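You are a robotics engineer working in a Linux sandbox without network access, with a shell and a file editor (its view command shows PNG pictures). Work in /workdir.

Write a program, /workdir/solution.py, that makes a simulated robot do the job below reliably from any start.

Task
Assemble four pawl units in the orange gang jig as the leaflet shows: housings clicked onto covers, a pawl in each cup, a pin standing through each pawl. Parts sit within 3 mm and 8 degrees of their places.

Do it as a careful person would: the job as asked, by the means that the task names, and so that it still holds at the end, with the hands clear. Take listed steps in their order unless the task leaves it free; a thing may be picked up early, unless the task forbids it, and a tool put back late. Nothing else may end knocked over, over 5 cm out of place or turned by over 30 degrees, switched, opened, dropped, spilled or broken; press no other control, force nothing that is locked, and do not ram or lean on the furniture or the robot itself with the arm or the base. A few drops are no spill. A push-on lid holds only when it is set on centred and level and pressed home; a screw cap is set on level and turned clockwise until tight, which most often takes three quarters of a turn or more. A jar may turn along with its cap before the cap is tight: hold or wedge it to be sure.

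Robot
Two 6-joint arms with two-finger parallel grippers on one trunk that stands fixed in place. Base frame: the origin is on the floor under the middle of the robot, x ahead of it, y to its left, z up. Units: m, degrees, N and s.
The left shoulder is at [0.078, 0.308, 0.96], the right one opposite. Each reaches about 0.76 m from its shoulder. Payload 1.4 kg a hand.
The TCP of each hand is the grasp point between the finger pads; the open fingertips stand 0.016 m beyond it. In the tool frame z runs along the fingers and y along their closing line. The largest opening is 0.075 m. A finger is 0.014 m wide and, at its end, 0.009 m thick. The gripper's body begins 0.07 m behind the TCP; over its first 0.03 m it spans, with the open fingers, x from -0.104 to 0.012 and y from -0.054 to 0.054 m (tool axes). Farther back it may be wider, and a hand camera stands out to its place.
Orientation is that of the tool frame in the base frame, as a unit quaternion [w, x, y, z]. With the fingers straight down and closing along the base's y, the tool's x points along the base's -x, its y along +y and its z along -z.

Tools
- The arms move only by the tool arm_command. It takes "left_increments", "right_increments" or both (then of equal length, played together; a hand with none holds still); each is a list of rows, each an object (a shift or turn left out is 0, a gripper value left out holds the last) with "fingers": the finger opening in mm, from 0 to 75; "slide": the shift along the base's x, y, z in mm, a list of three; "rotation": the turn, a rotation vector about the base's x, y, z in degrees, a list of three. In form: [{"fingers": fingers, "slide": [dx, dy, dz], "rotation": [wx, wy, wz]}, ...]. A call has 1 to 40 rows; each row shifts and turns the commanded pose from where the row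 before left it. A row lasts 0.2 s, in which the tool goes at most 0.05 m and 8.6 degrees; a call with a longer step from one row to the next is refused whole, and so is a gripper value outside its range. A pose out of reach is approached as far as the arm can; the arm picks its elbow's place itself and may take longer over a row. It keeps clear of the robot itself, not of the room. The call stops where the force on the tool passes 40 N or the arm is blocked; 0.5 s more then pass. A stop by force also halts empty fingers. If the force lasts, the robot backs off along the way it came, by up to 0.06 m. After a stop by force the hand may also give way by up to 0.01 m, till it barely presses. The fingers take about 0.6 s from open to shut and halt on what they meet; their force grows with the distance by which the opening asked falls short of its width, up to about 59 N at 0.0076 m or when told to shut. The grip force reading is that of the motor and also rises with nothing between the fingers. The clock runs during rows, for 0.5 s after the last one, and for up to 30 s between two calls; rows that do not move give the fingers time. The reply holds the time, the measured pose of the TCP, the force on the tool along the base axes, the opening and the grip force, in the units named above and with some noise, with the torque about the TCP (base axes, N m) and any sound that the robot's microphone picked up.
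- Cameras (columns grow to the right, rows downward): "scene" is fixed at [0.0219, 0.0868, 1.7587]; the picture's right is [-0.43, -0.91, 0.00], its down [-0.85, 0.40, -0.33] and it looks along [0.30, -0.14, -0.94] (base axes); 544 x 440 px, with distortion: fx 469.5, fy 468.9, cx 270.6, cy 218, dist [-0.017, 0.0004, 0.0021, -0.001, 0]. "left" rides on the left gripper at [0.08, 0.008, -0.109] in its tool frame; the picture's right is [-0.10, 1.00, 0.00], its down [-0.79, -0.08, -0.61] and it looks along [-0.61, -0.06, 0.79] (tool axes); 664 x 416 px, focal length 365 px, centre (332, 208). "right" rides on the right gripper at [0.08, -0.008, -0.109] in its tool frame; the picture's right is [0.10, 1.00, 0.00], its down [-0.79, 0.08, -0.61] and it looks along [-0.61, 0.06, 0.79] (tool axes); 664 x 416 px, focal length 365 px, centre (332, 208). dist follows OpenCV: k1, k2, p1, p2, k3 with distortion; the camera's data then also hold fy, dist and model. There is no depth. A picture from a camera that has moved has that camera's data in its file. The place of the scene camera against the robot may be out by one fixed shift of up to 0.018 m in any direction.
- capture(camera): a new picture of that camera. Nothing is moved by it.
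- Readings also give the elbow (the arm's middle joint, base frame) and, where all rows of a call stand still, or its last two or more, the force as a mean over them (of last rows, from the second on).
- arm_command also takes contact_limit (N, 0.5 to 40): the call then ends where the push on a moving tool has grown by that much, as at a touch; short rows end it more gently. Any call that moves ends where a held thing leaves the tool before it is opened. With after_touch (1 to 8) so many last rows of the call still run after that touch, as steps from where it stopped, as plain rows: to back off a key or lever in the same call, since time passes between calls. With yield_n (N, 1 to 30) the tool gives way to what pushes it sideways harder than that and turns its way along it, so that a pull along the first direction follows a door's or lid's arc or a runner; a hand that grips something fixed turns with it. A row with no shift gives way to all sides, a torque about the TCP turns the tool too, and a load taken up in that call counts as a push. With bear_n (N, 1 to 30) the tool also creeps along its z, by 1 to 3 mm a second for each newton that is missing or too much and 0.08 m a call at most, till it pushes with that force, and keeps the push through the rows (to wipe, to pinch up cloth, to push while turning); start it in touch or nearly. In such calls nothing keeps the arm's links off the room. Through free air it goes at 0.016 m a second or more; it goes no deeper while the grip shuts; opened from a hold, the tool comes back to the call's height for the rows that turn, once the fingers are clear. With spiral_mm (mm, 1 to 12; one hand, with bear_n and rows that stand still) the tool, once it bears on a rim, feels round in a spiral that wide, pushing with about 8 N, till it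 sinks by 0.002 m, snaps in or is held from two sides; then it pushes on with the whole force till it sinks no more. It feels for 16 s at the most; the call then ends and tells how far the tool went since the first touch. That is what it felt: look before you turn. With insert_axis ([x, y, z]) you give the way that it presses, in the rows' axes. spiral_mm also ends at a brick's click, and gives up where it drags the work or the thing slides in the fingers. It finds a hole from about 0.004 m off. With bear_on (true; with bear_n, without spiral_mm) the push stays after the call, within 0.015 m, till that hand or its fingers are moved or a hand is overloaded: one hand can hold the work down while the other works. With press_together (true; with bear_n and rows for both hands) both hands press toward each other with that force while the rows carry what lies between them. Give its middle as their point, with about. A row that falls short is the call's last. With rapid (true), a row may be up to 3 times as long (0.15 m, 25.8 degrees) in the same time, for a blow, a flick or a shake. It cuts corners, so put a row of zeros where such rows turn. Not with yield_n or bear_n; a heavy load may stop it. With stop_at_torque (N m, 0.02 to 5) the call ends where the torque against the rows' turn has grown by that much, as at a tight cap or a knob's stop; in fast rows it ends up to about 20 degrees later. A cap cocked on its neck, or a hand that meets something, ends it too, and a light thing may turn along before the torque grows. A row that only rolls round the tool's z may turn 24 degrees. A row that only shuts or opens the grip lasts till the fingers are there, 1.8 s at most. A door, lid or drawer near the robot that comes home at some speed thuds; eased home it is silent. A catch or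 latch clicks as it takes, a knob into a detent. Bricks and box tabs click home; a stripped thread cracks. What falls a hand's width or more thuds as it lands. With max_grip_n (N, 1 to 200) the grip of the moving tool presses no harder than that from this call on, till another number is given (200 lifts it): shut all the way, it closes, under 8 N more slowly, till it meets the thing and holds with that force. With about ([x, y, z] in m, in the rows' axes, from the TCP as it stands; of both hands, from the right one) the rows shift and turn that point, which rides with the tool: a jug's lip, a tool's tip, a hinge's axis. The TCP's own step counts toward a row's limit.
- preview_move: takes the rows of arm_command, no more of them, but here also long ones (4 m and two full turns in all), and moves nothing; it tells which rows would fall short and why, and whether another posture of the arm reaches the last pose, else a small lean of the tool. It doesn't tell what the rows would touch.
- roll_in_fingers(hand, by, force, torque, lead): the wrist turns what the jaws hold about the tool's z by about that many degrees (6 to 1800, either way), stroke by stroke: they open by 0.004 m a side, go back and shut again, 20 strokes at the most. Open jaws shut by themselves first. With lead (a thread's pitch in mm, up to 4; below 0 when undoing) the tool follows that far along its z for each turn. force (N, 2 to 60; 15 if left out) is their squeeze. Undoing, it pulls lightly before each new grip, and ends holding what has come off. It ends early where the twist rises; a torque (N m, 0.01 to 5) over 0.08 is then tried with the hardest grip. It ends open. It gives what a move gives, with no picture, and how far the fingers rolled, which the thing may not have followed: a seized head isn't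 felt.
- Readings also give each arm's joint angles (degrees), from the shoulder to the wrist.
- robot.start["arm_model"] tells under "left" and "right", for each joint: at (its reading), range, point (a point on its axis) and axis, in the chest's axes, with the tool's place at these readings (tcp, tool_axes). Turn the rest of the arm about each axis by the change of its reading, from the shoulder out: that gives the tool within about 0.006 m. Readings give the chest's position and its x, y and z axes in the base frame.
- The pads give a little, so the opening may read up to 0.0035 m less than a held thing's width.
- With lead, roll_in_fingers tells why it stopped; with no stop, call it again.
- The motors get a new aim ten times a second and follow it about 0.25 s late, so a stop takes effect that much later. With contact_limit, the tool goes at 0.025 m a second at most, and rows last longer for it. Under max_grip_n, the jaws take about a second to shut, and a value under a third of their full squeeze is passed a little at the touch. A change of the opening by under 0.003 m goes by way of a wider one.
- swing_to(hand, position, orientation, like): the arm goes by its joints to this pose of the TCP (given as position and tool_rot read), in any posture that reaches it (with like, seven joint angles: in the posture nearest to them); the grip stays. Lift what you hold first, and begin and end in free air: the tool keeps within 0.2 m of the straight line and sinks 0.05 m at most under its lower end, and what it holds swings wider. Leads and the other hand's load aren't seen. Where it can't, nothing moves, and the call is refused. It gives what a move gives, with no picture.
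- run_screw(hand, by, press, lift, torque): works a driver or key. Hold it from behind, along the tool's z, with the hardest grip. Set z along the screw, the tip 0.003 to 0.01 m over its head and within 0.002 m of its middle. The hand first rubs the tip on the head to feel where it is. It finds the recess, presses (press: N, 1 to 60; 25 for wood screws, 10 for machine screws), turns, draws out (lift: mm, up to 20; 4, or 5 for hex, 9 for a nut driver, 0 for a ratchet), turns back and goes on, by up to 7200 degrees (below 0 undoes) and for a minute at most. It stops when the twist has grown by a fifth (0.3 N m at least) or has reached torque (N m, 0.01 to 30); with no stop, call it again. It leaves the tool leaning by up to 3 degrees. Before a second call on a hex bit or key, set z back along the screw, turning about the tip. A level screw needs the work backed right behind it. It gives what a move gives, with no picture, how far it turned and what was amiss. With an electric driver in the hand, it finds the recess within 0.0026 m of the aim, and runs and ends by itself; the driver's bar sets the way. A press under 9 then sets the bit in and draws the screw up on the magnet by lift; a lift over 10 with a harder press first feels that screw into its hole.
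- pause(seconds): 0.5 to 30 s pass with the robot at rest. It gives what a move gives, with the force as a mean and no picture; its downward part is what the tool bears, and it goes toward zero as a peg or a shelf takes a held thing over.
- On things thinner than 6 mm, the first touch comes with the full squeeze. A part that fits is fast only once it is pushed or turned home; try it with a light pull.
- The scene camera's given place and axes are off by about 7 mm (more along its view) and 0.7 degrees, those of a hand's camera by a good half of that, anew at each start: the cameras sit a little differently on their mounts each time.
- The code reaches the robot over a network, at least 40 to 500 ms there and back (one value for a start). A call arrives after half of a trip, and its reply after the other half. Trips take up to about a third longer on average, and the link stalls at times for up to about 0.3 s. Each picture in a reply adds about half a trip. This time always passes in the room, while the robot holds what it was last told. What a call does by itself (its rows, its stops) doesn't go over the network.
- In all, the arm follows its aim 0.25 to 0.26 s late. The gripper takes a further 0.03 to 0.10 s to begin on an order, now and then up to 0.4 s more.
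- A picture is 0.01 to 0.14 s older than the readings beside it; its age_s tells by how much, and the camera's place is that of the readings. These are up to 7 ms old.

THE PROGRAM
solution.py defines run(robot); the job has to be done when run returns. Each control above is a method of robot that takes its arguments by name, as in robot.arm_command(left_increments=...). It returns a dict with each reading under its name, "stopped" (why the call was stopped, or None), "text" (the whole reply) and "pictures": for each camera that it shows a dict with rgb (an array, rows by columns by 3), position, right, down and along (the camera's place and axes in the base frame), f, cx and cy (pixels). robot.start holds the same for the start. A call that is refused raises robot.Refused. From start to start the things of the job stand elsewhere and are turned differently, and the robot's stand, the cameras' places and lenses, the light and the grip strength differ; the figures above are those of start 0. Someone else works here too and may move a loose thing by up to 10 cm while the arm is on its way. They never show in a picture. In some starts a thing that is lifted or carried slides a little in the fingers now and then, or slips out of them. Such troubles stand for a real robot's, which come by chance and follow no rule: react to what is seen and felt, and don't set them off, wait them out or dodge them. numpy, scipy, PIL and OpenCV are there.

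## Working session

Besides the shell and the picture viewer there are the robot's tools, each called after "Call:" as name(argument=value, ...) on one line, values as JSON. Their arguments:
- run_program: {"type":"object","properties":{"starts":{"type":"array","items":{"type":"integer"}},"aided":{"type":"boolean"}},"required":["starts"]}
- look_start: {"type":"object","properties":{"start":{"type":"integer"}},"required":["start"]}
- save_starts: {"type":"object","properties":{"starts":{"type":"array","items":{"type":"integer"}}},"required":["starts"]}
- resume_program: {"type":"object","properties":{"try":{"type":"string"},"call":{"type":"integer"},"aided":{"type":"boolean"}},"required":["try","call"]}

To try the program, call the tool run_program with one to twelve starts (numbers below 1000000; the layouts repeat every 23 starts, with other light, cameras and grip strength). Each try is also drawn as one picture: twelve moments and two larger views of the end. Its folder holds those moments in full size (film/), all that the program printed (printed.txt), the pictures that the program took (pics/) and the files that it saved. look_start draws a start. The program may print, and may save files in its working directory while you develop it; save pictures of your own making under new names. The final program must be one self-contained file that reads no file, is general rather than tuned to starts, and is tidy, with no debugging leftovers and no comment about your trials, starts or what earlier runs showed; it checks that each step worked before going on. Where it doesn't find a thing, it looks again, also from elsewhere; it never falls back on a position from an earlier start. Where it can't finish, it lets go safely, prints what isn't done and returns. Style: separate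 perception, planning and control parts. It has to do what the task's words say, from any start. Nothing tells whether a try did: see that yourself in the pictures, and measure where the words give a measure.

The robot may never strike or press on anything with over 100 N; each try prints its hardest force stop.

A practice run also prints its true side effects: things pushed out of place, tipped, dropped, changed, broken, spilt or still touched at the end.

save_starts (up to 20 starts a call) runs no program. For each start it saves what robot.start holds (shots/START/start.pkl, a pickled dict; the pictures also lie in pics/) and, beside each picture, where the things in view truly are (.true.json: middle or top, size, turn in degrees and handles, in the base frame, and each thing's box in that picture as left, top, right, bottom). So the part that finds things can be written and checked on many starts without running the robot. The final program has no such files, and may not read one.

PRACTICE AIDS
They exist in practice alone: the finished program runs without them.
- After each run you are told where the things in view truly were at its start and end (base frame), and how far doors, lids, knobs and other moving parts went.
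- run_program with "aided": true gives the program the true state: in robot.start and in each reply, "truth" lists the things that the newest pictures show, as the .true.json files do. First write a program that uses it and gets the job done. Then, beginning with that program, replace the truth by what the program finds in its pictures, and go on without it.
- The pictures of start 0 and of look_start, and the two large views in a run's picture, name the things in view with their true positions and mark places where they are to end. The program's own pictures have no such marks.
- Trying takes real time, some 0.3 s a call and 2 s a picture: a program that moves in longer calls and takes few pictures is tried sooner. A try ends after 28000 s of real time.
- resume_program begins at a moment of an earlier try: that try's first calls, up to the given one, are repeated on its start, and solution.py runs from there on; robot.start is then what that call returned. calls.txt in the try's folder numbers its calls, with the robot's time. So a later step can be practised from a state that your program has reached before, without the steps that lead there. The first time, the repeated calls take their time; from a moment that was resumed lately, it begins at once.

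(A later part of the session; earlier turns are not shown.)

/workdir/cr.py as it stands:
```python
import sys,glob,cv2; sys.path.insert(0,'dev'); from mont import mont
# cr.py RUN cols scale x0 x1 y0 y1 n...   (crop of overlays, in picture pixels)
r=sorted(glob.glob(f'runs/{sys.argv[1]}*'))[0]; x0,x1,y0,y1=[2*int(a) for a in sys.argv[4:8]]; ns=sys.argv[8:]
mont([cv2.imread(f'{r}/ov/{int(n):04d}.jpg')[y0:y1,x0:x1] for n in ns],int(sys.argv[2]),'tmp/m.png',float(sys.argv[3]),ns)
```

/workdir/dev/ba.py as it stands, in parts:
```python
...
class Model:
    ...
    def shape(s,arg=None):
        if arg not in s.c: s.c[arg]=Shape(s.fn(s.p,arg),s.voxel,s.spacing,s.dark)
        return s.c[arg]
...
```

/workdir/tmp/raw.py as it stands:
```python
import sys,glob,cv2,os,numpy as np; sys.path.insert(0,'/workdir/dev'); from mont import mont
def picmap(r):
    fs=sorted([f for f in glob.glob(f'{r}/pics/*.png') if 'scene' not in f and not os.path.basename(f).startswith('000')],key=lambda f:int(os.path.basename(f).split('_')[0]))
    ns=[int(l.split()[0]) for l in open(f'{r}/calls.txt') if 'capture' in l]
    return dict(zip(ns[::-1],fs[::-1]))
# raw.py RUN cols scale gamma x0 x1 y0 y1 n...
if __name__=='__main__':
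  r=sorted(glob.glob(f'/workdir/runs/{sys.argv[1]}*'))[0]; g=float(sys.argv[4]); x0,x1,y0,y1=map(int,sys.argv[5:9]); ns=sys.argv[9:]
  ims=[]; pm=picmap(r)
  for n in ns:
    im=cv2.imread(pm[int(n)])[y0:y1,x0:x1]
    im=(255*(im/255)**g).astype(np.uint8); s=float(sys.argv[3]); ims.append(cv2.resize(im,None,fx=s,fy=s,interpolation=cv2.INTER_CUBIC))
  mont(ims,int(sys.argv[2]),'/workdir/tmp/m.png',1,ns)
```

View /workdir/tmp/m.png

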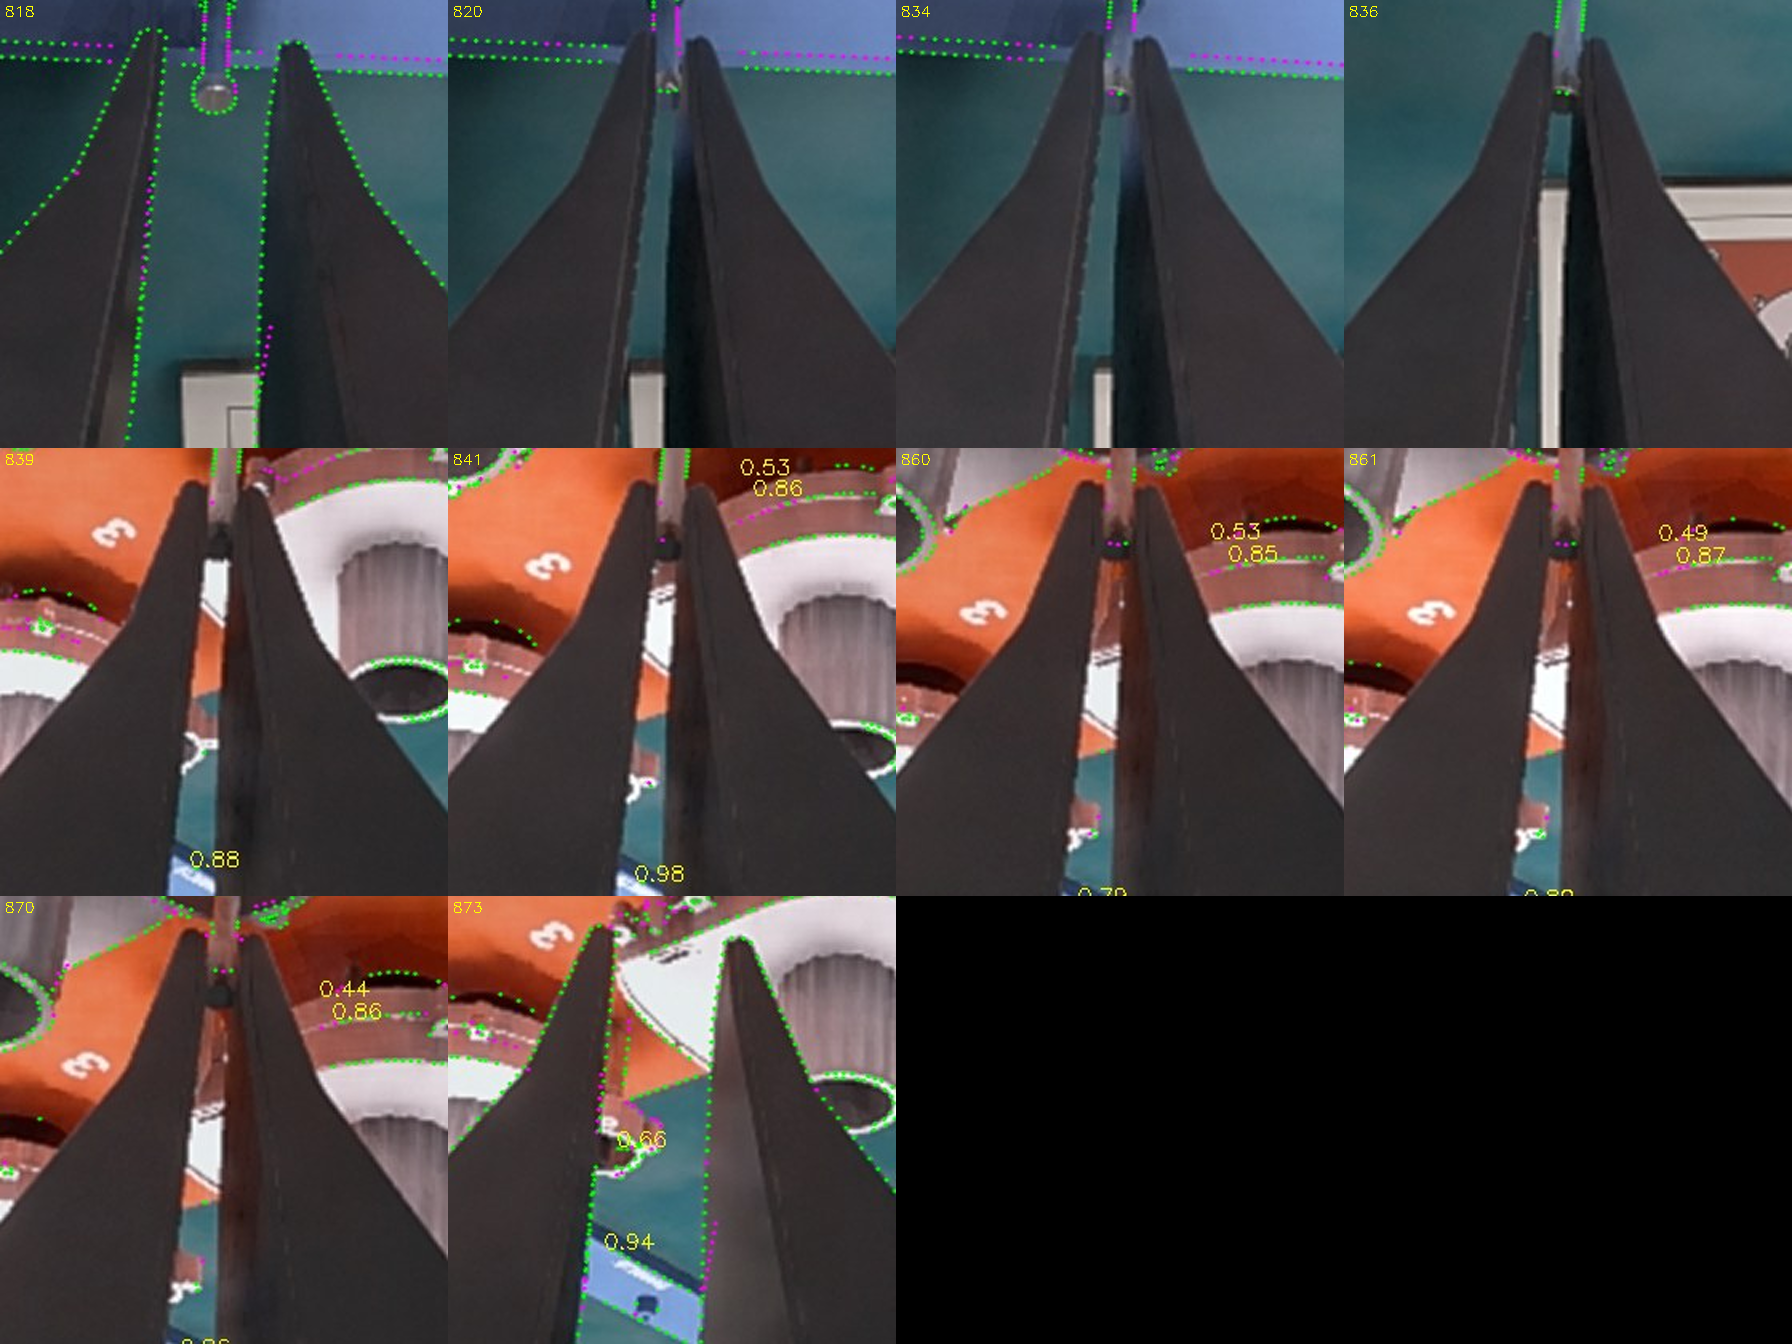

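```bash
cd /workdir && python3 cr.py 028_start64 4 1.8 270 390 75 195 820 836 839 841 860 861 870 873; cp tmp/m.png tmp/m1.png; python3 tmp/raw.py 028_start64 4 3.6 0.7 270 390 75 195 836 841 860 870; python3 -c "
import cv2,numpy as np
a=cv2.imread('/workdir/tmp/m1.png');b=cv2.imread('/workdir/tmp/m.png');w=min(a.shape[1],b.shape[1]);cv2.imwrite('/workdir/tmp/m.png',np.vstack([a[:,:w],b[:,:w]]))"
```

```text
(no output)
```

View /workdir/tmp/m.png

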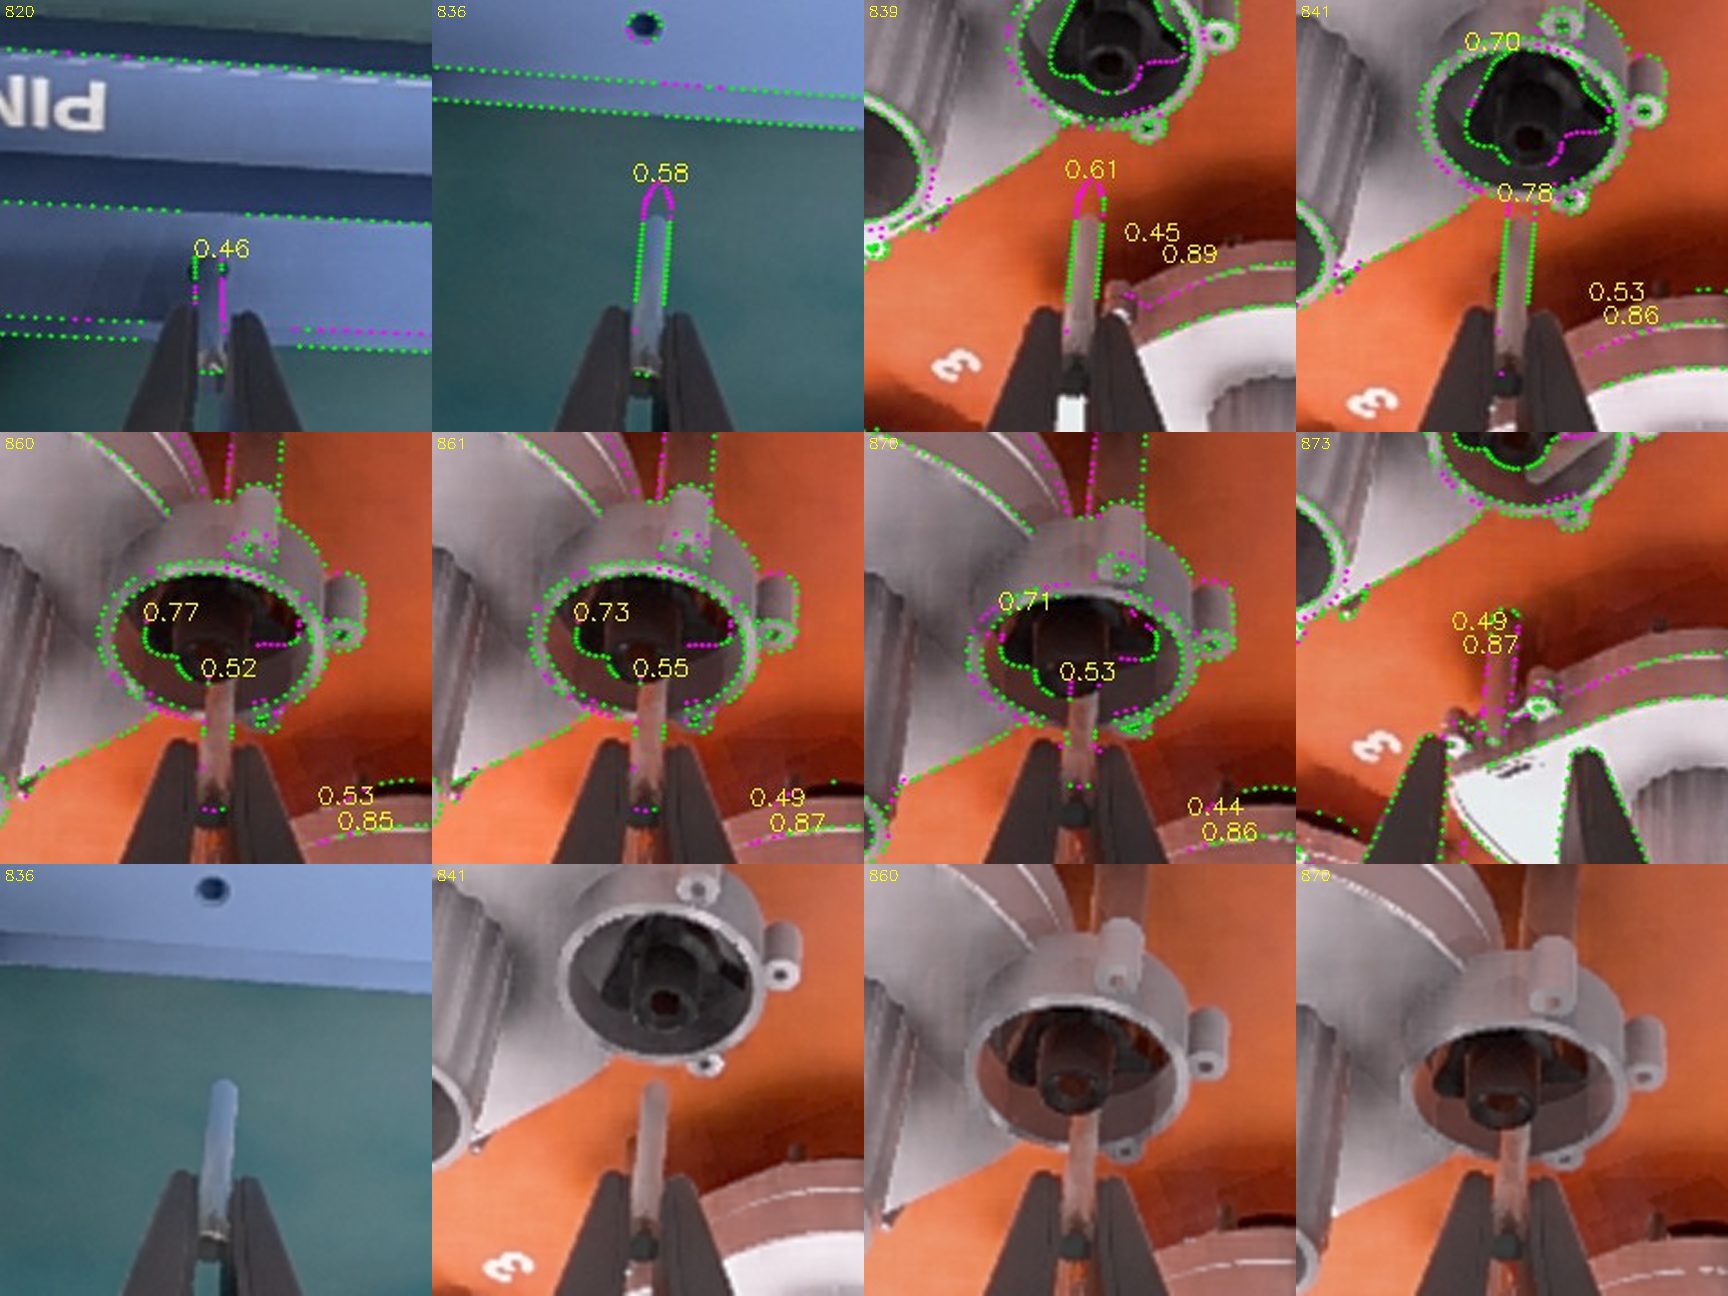

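```bash
cd /workdir && wc -l src/*.py && cat src/a_head.py src/b_shape.py src/c_models.py
```

```text
   123 src/a_head.py
   162 src/b_shape.py
   243 src/c_models.py
   489 src/d_track.py
   258 src/e_scene.py
   127 src/f_small.py
   443 src/g_plan.py
   198 src/h_arm.py
   122 src/i_job.py
   176 src/j_hands.py
   236 src/k_job.py
  2577 total
"""Assemble four pawl units in the orange gang jig.

The file has five parts: geometry, models, perception, planning and control.
Lengths are in millimetres. Poses are 4x4 matrices in the world frame, which is the robot's base
frame lifted to the table top. A twist is (shift, rotation vector) in the axes of its pose.
"""
import collections
import copy
import functools
import itertools

import cv2
import numpy as np
from scipy import ndimage
from scipy.sparse.csgraph import dijkstra
from scipy.spatial import ConvexHull
from scipy.spatial.transform import Rotation

DEG = np.pi / 180
AHEAD, LEFT, UP = np.eye(3)
SIDES = ("left", "right")


# ============================================================================
# Geometry
# ============================================================================

def skew(v):
    return np.array([[0, -v[2], v[1]], [v[2], 0, -v[0]], [-v[1], v[0], 0]], float)


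def unit(vectors):
    vectors = np.asarray(vectors, float)
    return vectors / np.maximum(np.linalg.norm(vectors, axis=-1, keepdims=True), 1e-12)


def turn(axis, angles):
    """Rotation matrices about a unit axis, for one angle in radians or for many."""
    k, angles = skew(axis), np.asarray(angles, float)[..., None, None]
    return np.eye(3) + np.sin(angles) * k + (1 - np.cos(angles)) * (k @ k)


def rot(vector):
    return turn(unit(vector), np.linalg.norm(vector))


def rotvec(frame):
    return Rotation.from_matrix(frame[..., :3, :3]).as_rotvec()


def orthogonal(matrix):
    u, _, vt = np.linalg.svd(matrix)
    return u @ vt


def angle_about(axis, u, v):
    """The turn about a unit axis that takes direction u to direction v."""
    return np.arctan2(np.cross(u, v) @ axis, np.sum(u * v, -1) - (u @ axis) * (v @ axis))


def pose(position=(0, 0, 0), rotation=np.eye(3)):
    result = np.zeros(np.broadcast_shapes(np.shape(position)[:-1], np.shape(rotation)[:-2]) + (4, 4))
    result[..., :3, :3], result[..., :3, 3], result[..., 3, 3] = rotation, position, 1
    return result


def flat_pose(x, y, z, yaw=0.0):
    return pose((x, y, z), turn(UP, yaw * DEG))


def raised(frame, height):
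    return pose(np.multiply.outer(height, UP)) @ frame


def inv(frame):
    back = np.swapaxes(frame[..., :3, :3], -1, -2)
    return pose(-(back @ frame[..., :3, 3:])[..., 0], back)


def apply(frame, points):
    """Carries points through one pose, or through each of many."""
    moved = np.asarray(points, float) @ np.swapaxes(frame[..., :3, :3], -1, -2)
    return moved + (frame[:3, 3] if frame.ndim == 2 else frame[..., None, :3, 3])


def from_twist(twist):
    return pose(twist[:3], rot(twist[3:]))


def to_twist(frame):
    return np.r_[frame[:3, 3], rotvec(frame)]


def adjoint(frame):
    """Carries a twist from the axes of `frame` into its parent's axes."""
    r = frame[:3, :3]
    return np.block([[r, skew(frame[:3, 3]) @ r], [np.zeros((3, 3)), r]])


def apart(first, second):
    """Distance in millimetres and angle in degrees between two poses."""
    twist = to_twist(inv(first) @ second)
    return np.linalg.norm(twist[:3]), np.linalg.norm(twist[3:]) / DEG


def yaw_of(frame):
    return np.arctan2(frame[1, 0] - frame[0, 1], frame[0, 0] + frame[1, 1]) / DEG


def tilt_of(frame):
    return np.arccos(np.clip(frame[..., 2, 2], -1, 1)) / DEG


def spread(shift, angle):
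    """Covariance of a twist from standard deviations in millimetres and degrees."""
    return np.diag(np.r_[np.broadcast_to(shift, 3), np.broadcast_to(angle, 3) * DEG] ** 2)


def grid(*axes):
    """All combinations of the given values, one to a row."""
    return np.array(list(itertools.product(*axes)), float)


# ============================================================================
# Models
# ============================================================================

def arc(x, y, radius, first, last, count):
    angles = np.linspace(first, last, count) * DEG
    return np.c_[x + radius * np.cos(angles), y + radius * np.sin(angles)]


def circle(x, y, radius, sides=24):
    return arc(x, y, radius, 0, 360, sides + 1)[:-1]


def box(x0, x1, y0, y1):
    return np.array([[x0, y0], [x1, y0], [x1, y1], [x0, y1]], float)


class Solid:
    """A counter-clockwise outline lofted from z0 to z1; a bore removes material instead.

    `rim` names the picture cue that marks its top edge, `side` the cue of its silhouette;
    `marked` limits both to so many of the outline's first sides.
    """

    def __init__(self, outline, z0, z1, top=None, rim=None, side=None, bore=False, marked=None):
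        top = outline if top is None else top
        self.low = np.c_[outline, np.full(len(outline), z0)]
        self.high = np.c_[top, np.broadcast_to(z1, len(top))]
        self.rim, self.side, self.bore, self.marked = rim, side, bore, marked

    def edges(self):
        """Yields (from, to, normal of one face, normal of the other, cue, is a rim)."""
        low, high = self.low, self.high
        low_next, high_next = np.roll(low, -1, 0), np.roll(high, -1, 0)
        faces = unit(np.cross(low_next + high_next - low - high, high + high_next - low - low_next))
        if self.bore:
            faces = -faces
        for i, face in enumerate(faces[:self.marked]):
            if self.rim or self.side:
                yield high[i], high_next[i], face, UP, self.rim or self.side, bool(self.rim)
            if self.side:
                yield low[i], low_next[i], face, -UP, self.side, False
                yield low[i], high[i], face, faces[i - 1], self.side, False

    def skin(self, spacing):
        """Points on the solid's side faces."""
        points = []
        for share in np.linspace(0, 1, int(np.ptp(np.r_[self.low, self.high][:, 2]) / spacing) + 2):
            ring = self.low + share * (self.high - self.low)
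            for start, end in zip(ring, np.roll(ring, -1, 0)):
                count = int(np.linalg.norm(end - start) / spacing) + 1
                points.append(np.linspace(start, end, count, endpoint=False))
        return np.vstack(points)


def thinned(points, spacing):
    return points[np.unique(np.round(points / spacing), axis=0, return_index=True)[1]]


class Shape:
    """A rigid model: a distance field for sight lines and clearance, and edges to find it by.

    Its silhouette doesn't show in front of a shape of the same `shade`.
    """

    def __init__(self, solids, voxel, spacing, shade=None):
        self.solids, self.voxel, self.spacing, self.shade = solids, voxel, spacing, shade
        self.corners = np.vstack([ring for s in solids if not s.bore for ring in (s.low, s.high)])
        self.low = self.corners.min(0) - 2 * voxel
        self.high = self.corners.max(0) + 2 * voxel
        self.middle = (self.low + self.high) / 2
        self.radius = np.linalg.norm(self.corners - self.middle, axis=1).max()
        self.skin = thinned(np.vstack([s.skin(2 * spacing) for s in solids if not s.bore]), 2 * spacing)
        self.field = ndimage.distance_transform_edt(self._voxels() == 0, voxel).astype(np.float32)
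        self._sample_edges()

    def _voxels(self):
        voxels = np.zeros(np.ceil((self.high - self.low) / self.voxel).astype(int)[::-1] + 1, np.uint8)
        for solid in self.solids:
            z0, z1 = solid.low[0, 2], solid.high[:, 2].min()
            for k, layer in enumerate(voxels):
                share = (self.low[2] + k * self.voxel - z0) / (z1 - z0)
                if -1e-6 <= share <= 1 + solid.bore * self.voxel / (z1 - z0):
                    outline = (solid.low + share * (solid.high - solid.low) - self.low)[:, :2]
                    cells = np.round(outline / self.voxel * 16).astype(np.int32)
                    cv2.fillPoly(layer, [cells], int(not solid.bore), shift=4)
        return voxels

    def _sample_edges(self):
        rows, cues = [], []
        for solid in self.solids:
            for start, end, first, second, cue, rim in solid.edges():
                length = np.linalg.norm(end - start)
                count = max(1, round(length / self.spacing))
                for share in (np.arange(count) + 0.5) / count:
                    rows.append(np.r_[start + share * (end - start), unit(end - start),
                                      first, second, rim, length / count])
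                    cues.append(cue)
        table = np.array(rows).reshape(-1, 14)
        beside = table[:, :3] + 1.6 * self.voxel * (table[:, 6:9] * (1, 1, 0) - 0.5 * UP)
        open_air = (table[:, 12] == 0) | (self.distance(beside) > 0)
        table, self.cues = table[open_air], np.array(cues)[open_air]
        self.points, self.tangents, self.first, self.second = np.split(table[:, :12], 4, axis=1)
        self.rim, self.length = table[:, 12] > 0, table[:, 13]

    def distance(self, points):
        """Distance of points from the shape, to about half a voxel; zero inside it."""
        cells = (points - self.low) / self.voxel
        near = np.clip(cells, 0, np.array(self.field.shape[::-1]) - 1)
        x, y, z = np.moveaxis((near + 0.5).astype(int), -1, 0)
        return np.hypot(self.field[z, y, x], np.linalg.norm(cells - near, axis=-1) * self.voxel)

    def bounds(self):
        return self.low, self.high

    def lumps(self):
        """The corners of each solid."""
        return [np.r_[solid.low, solid.high] for solid in self.solids if not solid.bore]

    def meets(self, eye, directions, far):
        """The distances at which rays from `eye` meet the shape; `far` where they don't before that."""
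        with np.errstate(divide="ignore", invalid="ignore"):
            a, b = ((corner - eye) / directions for corner in self.bounds())
        reach = np.maximum(np.minimum(a, b).max(1), 0)
        leave = np.minimum(np.maximum(a, b).min(1), far)
        rays, distances = np.nonzero(leave > reach)[0], far.copy()
        while len(rays):
            steps = np.minimum(reach[rays] + np.arange(6)[:, None] * self.voxel, leave[rays])
            free = self.distance(eye + steps[..., None] * directions[rays])
            distances[rays] = np.where(free == 0, steps, far[rays]).min(0)
            reach[rays] = steps[-1] + np.maximum(free[-1] - self.voxel, self.voxel)
            rays = rays[(free > 0).all(0) & (reach[rays] < leave[rays])]
        return distances


class Jaws(Shape):
    """The hand in its tool frame. It is modelled at one opening and stretched to any other."""

    GAP = 6.0
    stretch = 0.0

    def opened(self, width):
        jaws = copy.copy(self)
        jaws.stretch = (width - self.GAP) / 2
        jaws.points, jaws.skin = jaws.stretched(self.points), jaws.stretched(self.skin)
        jaws.radius = self.radius + jaws.stretch
        return jaws

    def stretched(self, points):
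        return points + np.sign(points) * LEFT * self.stretch

    def lumps(self):
        return [self.stretched(corners) for corners in super().lumps()]

    def distance(self, points):
        side = points[..., 1:2]
        return super().distance(points - np.sign(side) * np.minimum(np.abs(side), self.stretch) * LEFT)

    def bounds(self):
        return self.low - self.stretch * LEFT, self.high + self.stretch * LEFT


# The jig and the parts share their axes when assembled: x runs to the far, wavy edge, and the
# origin of a cover or housing lies on its post's axis, level with its lowest point.
PARTS = ("cover", "housing", "pawl", "pin")
PLATE = 15.9
STATIONS = ((52, -50), (52, 50), (-52, -50), (-52, 50))
SLOTS = (-66, -22, 22, 66)
RACK_FLOOR = 8
BOLT = (14, 82)
CUP = (-25.45, 16.97)
BODY_RADIUS = 29.03
LUGS = ((39.9, 32.0), (34.7, 32.0), (30.5, -32.0), (11.87, -32.0), (-23.4, -21.88))
WAVE = np.c_[[33.3, 35.8, 37.5, 38.9, 39.9, 40.6, 40.6, 40.3, 40.3, 40.9, 41.7, 43.1, 44.3, 44.0],
             [-29, -25.5, -21.4, -16.3, -10.2, -3.1, 4.1, 10.2, 16.3, 19.4, 21.9, 24.4, 27, 29]]
PAWL_FLANK = np.array([(8.9, 1.5), (7.5, 2.4), (4.2, 4.2), (1.6, 5.7), (-1.8, 5.9), (-4.3, 7.55),
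                       (-5.73, 7.5), (-5.0, 3.4), (-5.7, 1.75)])
PAWL_CORNERS = ((9.57, 0, 0), (-5.73, 7.5, 0), (-5.73, -7.5, 0))
PAWL_PLATE, PAWL_HEIGHT = 3.16, 9.52
PIN_LENGTH = 25.0
# The bench top (near right corner, far left corner) from the pin rack that is bolted to it.
BENCH = ((-300, -350), (410, 750))
# Where each part rests: covers and housings above the table, pawls and pins above the housing's origin.
SEATS = {"cover": PLATE + 1.5, "housing": PLATE + 20.8, "pawl": 9.3, "pin": 3.8}

# A way to hold a part: the tool's pose in the part's axes as the fingers begin to close and once they
# have squared it up, the width between the pads, and a point of the part that they centre.
Grasp = collections.namedtuple("Grasp", "pose settled width pinch cost")

# Sections of a finger as it shows in pictures: z, back, front, and the inner and outer face beyond half the opening.
FINGER = ((-60, -80, 6.45, 5.1, 25), (-52.9, -72.1, 6.45, 5.1, 25),
          (-10.2, -27.9, 5.9, 0.54, 7.54), (16, -6.3, 6, 0, 2.7))


def finger_solids(sections, opening):
    for sign in (1, -1):
        rings = [box(back, front, *sorted(sign * (opening / 2 + np.array(faces))))
                 for _, back, front, *faces in sections]
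        for k in range(len(rings) - 1):
            yield Solid(rings[k], sections[k][0], sections[k + 1][0], rings[k + 1],
                        side="finger" if k else None)


def hand_shape():
    palm = Solid(box(-104, 12, -29, 29), -75, -57)
    return Jaws([*finger_solids(FINGER, Jaws.GAP), palm], 0.8, 1.5, "dark")


def jig_shape():
    solids = [Solid(box(-101.85, 101.85, -99.9, 99.9), 0, PLATE - 0.7, rim="orange")]
    upright = functools.partial(Solid, z0=PLATE - 0.7, side="on orange")
    solids += [upright(circle(x, y, 3.8, 16), z1=PLATE + 0.8) for x, y in grid((-94, 94), (-92, 92))]
    for x, y in STATIONS:
        solids += [
            upright(circle(x, y, 12.8), z1=PLATE + 14),
            upright(box(x + 13.3, x + 20.75, y - 11.7, y + 11.7), z1=PLATE + 13.4),
            upright(circle(x - 27.67, y + 18.44, 3.08, 12), z1=PLATE + 19.7, rim="white"),
            Solid(circle(x, y, 8.58), PLATE + 14, PLATE + 29.6, side="any"),
            Solid(circle(x, y, 8.58), PLATE + 29.6, PLATE + 34.8, circle(x, y, 5.3), rim="white")]
        for guide in ((x + 21.17, y + 32.2), (x + 21.17, y - 32.2)):
            solids += [
                upright(circle(*guide, 2.41, 12), z1=PLATE + 22.4),
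                Solid(circle(*guide, 2.41, 12), PLATE + 22.4, PLATE + 27.9, circle(*guide, 0.5, 12),
                      side="any")]
    return Shape(solids, 0.9, 1.5)


def bolted_strip():
    bolts = [Solid(circle(BOLT[0], y, 4, 16), 7.2, 8.6, side="dark") for y in (-BOLT[1], BOLT[1])]
    return [Solid(box(-19.87, 19.87, -87.93, 87.93), 0, 7.2, rim="blue"), *bolts]


def strip_shape():
    solids = bolted_strip() + [Solid(box(-19.3, 19.3, -87.3, 87.3), 7, 8)]
    for y in SLOTS:
        solids += [Solid(circle(0, y, 4.5, 16), 8, 16, side="any"), Solid(circle(0, y, 1.2, 8), 16, 20)]
    return Shape(solids, 0.5, 1.5)


def rack_shape():
    solids = bolted_strip() + [Solid(box(-8, 8, -80, 80), 7.2, 16.8, rim="any")]
    solids += [Solid(circle(0, y, 2.25, 12), RACK_FLOOR, 16.8, rim="blue", bore=True) for y in SLOTS]
    return Shape(solids, 0.5, 1.5)


def leaflet_shape():
    """The stand, with the origin in the middle of its front foot."""
    foot = Solid(np.roll(box(0, 30, -210, 210), 2, 0), 0, 1, rim="white", marked=3)
    return Shape([Solid(box(8, 193, -202, 202), 0, 267, box(92, 101, -202, 202)), foot], 4, 8)


def lug_solids(places, z0, z1, around=(0, 0), side=None):
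    for x, y in places:
        outward = unit((0, y) if x > 0 else np.subtract((x, y), around))
        heading = np.arctan2(outward[1], outward[0]) / DEG
        end = arc(x, y, 2.3, heading - 90, heading + 90, 7)
        yield Solid(np.vstack([end[0] - 3.2 * outward, end, end[-1] - 3.2 * outward]), z0, z1, rim="white", side=side)
        yield Solid(circle(x, y, 0.86, 6), z0, z1, rim="white", bore=True)


def shell_solids(z0, z1, lip_z0, lip_heights):
    """The plate that cover and housing share, and its wavy edge."""
    heights = np.interp(WAVE[:, 1], np.linspace(-29, 29, 5), lip_heights)
    yield Solid(np.vstack([arc(0, 0, BODY_RADIUS - 1, 90, 270, 25), WAVE * (1, 0.965) - (1.5, 0)]), z0, z1)
    yield Solid(np.vstack([WAVE, WAVE[::-1] - (2, 0)]), lip_z0, np.r_[heights, heights[::-1]],
                rim="white", marked=len(WAVE) - 1)


def wall_outline(left_end, right_end):
    outer, inner = (np.vstack([[(left_end, r)], arc(0, 0, r, 90, 270, 25), [(right_end, -r)]])
                    for r in (BODY_RADIUS, BODY_RADIUS - 1.5))
    return np.vstack([outer, inner[::-1]])


def cover_shape():
    return Shape([*shell_solids(11.5, 13.7, 13.5, (15.6, 16.7, 17.0, 16.6, 17.8)),
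                  Solid(wall_outline(44, 33), 11.5, 18.4, rim="white", marked=26),
                  *lug_solids((*LUGS, (-20.07, 25.07)), 15.3, 18.3),
                  Solid(circle(0, 0, 9.65), 11, 13.7, rim="white", bore=True)], 0.5, 1.2, "pale")


def housing_shape():
    return Shape([*shell_solids(0, 7.5, 0, (8.9, 8.2, 8.0, 8.25, 7.4)),
                  Solid(wall_outline(25, 25), 0, 7.95, rim="white", marked=26),
                  *lug_solids(LUGS, 0, 2.95),
                  *lug_solids(((-21.84, 30.37), (-37.4, 23.88), (-36.75, 9.05)), 7.4, 14.35, CUP, "neutral"),
                  Solid(circle(0, 0, 11.22), 7, 34.35, rim="white"),
                  Solid(circle(*CUP, 12.25), 6.5, 15.3, rim="white", side="neutral"),
                  Solid(circle(0, 0, 9.77), 0, 34.35, rim="white", bore=True),
                  Solid(circle(*CUP, 10.81), 9.3, 15.3, rim="white", bore=True),
                  Solid(circle(*CUP, 1.5, 12), 0, 9.3, rim="white", bore=True)], 0.5, 1.2, "pale")


def pawl_shape():
    """The pawl stands on its flat side, with the broad lobe along x."""
    outline = np.vstack([[(9.57, 0)], PAWL_FLANK, [(-5.93, 0)], PAWL_FLANK[::-1] * (1, -1)])
    return Shape([Solid(outline, 0, PAWL_PLATE, side="grey"),
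                  Solid(circle(0, 0, 3.8, 20), PAWL_PLATE, PAWL_HEIGHT, side="grey")], 0.25, 0.7, "dark")


def pin_shape():
    shank = circle(0, 0, 1.48, 12)
    return Shape([Solid(circle(0, 0, 0.6, 12), 0, 2.5, shank, side="pale"),
                  Solid(shank, 2.5, PIN_LENGTH - 2, side="pale"),
                  Solid(circle(0, 0, 2.46, 16), PIN_LENGTH - 2, PIN_LENGTH, side="pale")], 0.25, 0.8, "pale")


SHAPES = {"hand": hand_shape, "jig": jig_shape, "strip": strip_shape, "rack": rack_shape,
          "leaflet": leaflet_shape, "cover": cover_shape, "housing": housing_shape,
          "pawl": pawl_shape, "pin": pin_shape}


@functools.cache
def shape_of(kind):
    return SHAPES[kind]()


class Chain:
    """The nominal kinematics of one arm: a slewing joint, three pitch joints, yaw and roll."""

    def __init__(self, start, side):
        model = start["arm_model"][side]
        used = np.linalg.norm(model["axis"], axis=1) > 0.5
        chest = pose(1000 * np.array(start["chest position"]), orthogonal(np.transpose(start["chest axes"])))
        self.home = np.array(model["at"])[used] * DEG
        self.limits = np.array(model["range"])[used].T * DEG
        self.points = apply(chest, 1000 * np.array(model["point"])[used])
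        self.axes = unit(np.array(model["axis"])[used] @ chest[:3, :3].T)
        self.tool = chest @ pose(1000 * np.array(model["tcp"]), orthogonal(np.transpose(model["tool_axes"])))
        self.wrist = self.points[4] + self.axes[4] * ((self.points[5] - self.points[4]) @ self.axes[4])

    def motions(self, joints):
        """How each link has moved from its home pose, for one posture or for many."""
        motion, result = np.eye(4), []
        for axis, point, angle in zip(self.axes, self.points, np.moveaxis(joints - self.home, -1, 0)):
            rotation = turn(axis, angle)
            motion = motion @ pose(point - rotation @ point, rotation)
            result.append(motion)
        return result

    def forward(self, joints):
        return self.motions(joints)[-1] @ self.tool

    def screws(self, joints):
        """A point on each joint's axis, and the axis."""
        motions = self.motions(joints)
        return (np.array([apply(m, point) for m, point in zip(motions, self.points)]),
                np.array([m[:3, :3] @ axis for m, axis in zip(motions, self.axes)]))

    def jacobian(self, joints, point=(0, 0, 0)):
        """How a point of the tool shifts and how the tool turns with each joint, in the base's axes."""
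        points, axes = self.screws(joints)
        return np.c_[np.cross(axes, apply(self.forward(joints), point) - points), axes].T

    def fitted(self, tool, angles):
        """The posture that best agrees with rounded readings of the tool's pose and of the joints."""
        guess, weights = self.forward(angles), np.repeat([DEG, 1], 3)
        misses = np.r_[(tool - guess)[:3, 3], rotvec(tool @ inv(guess))]
        rows = self.jacobian(angles) * weights[:, None]
        return angles + np.linalg.solve(rows.T @ rows + np.eye(6), rows.T @ (misses * weights))

    def inverse(self, tool):
        """The posture for one tool pose or for many; not a number where it is out of reach."""
        slew, pitch, _, _, yaw, roll = self.axes
        base, shoulder, elbow, hand = self.points[:4]
        motion = tool @ inv(self.tool)
        q1 = angle_about(slew, self.wrist - base, motion[..., :3, :3] @ self.wrist + motion[..., :3, 3] - base)
        back = turn(slew, -q1)
        motion = pose(base - back @ base, back) @ motion
        rotation = motion[..., :3, :3]
        pointing = rotation @ roll
        q5 = (np.arcsin(np.clip(pointing @ pitch, -1, 1)) - np.arcsin(roll @ pitch)) \
            * np.sign(np.cross(yaw, roll) @ pitch)
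        total = angle_about(pitch, turn(yaw, q5) @ roll, pointing)
        rest = turn(yaw, -q5) @ turn(pitch, -total) @ rotation
        q6 = angle_about(roll, yaw, rest @ yaw)
        reach = rotation @ self.wrist + motion[..., :3, 3] - turn(pitch, total) @ (self.wrist - hand) - shoulder
        upper, fore = elbow - shoulder, hand - elbow
        cosine = (np.sum(reach ** 2, -1) - upper @ upper - fore @ fore) \
            / (2 * np.linalg.norm(upper) * np.linalg.norm(fore))
        q3 = np.arccos(np.where(np.abs(cosine) <= 1, cosine, np.nan)) - angle_about(pitch, upper, fore)
        q2 = angle_about(pitch, upper + turn(pitch, q3) @ fore, reach)
        joints = self.home + np.stack([q1, q2, q3, total - q2 - q3, q5, q6], -1)
        return (joints + np.pi) % (2 * np.pi) - np.pi

    def posture(self, tool):
        """The posture for one tool pose, with the model's rounding errors worked out."""
        return self.inverse(tool @ inv(self.forward(self.inverse(tool))) @ tool)

    def slack(self, joints):
        """Degrees from the nearest joint limit or the stretched elbow; negative if unreachable."""
        gaps = np.minimum(joints - self.limits[0], self.limits[1] - joints) / DEG
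        gaps[..., 2] = (gaps[..., 2] - 8) / 2
        return np.nan_to_num(gaps.min(-1), nan=-90)

    def loads(self, joints):
        """The torque that the links' weight puts on each joint, roughly, in newton metres."""
        points, axes = self.screws(joints)
        masses = ((1, (points[1] + points[2]) / 2, 1.2), (2, (points[2] + points[3]) / 2, 1.0),
                  (3, points[4], 0.45), (4, points[5], 0.4),
                  (5, apply(self.forward(joints), (-40, 0, -90)), 0.7))
        return sum((np.arange(6) <= link) * (np.cross(centre - points, -0.00981 * mass * UP) * axes).sum(1)
                   for link, centre, mass in masses)
```

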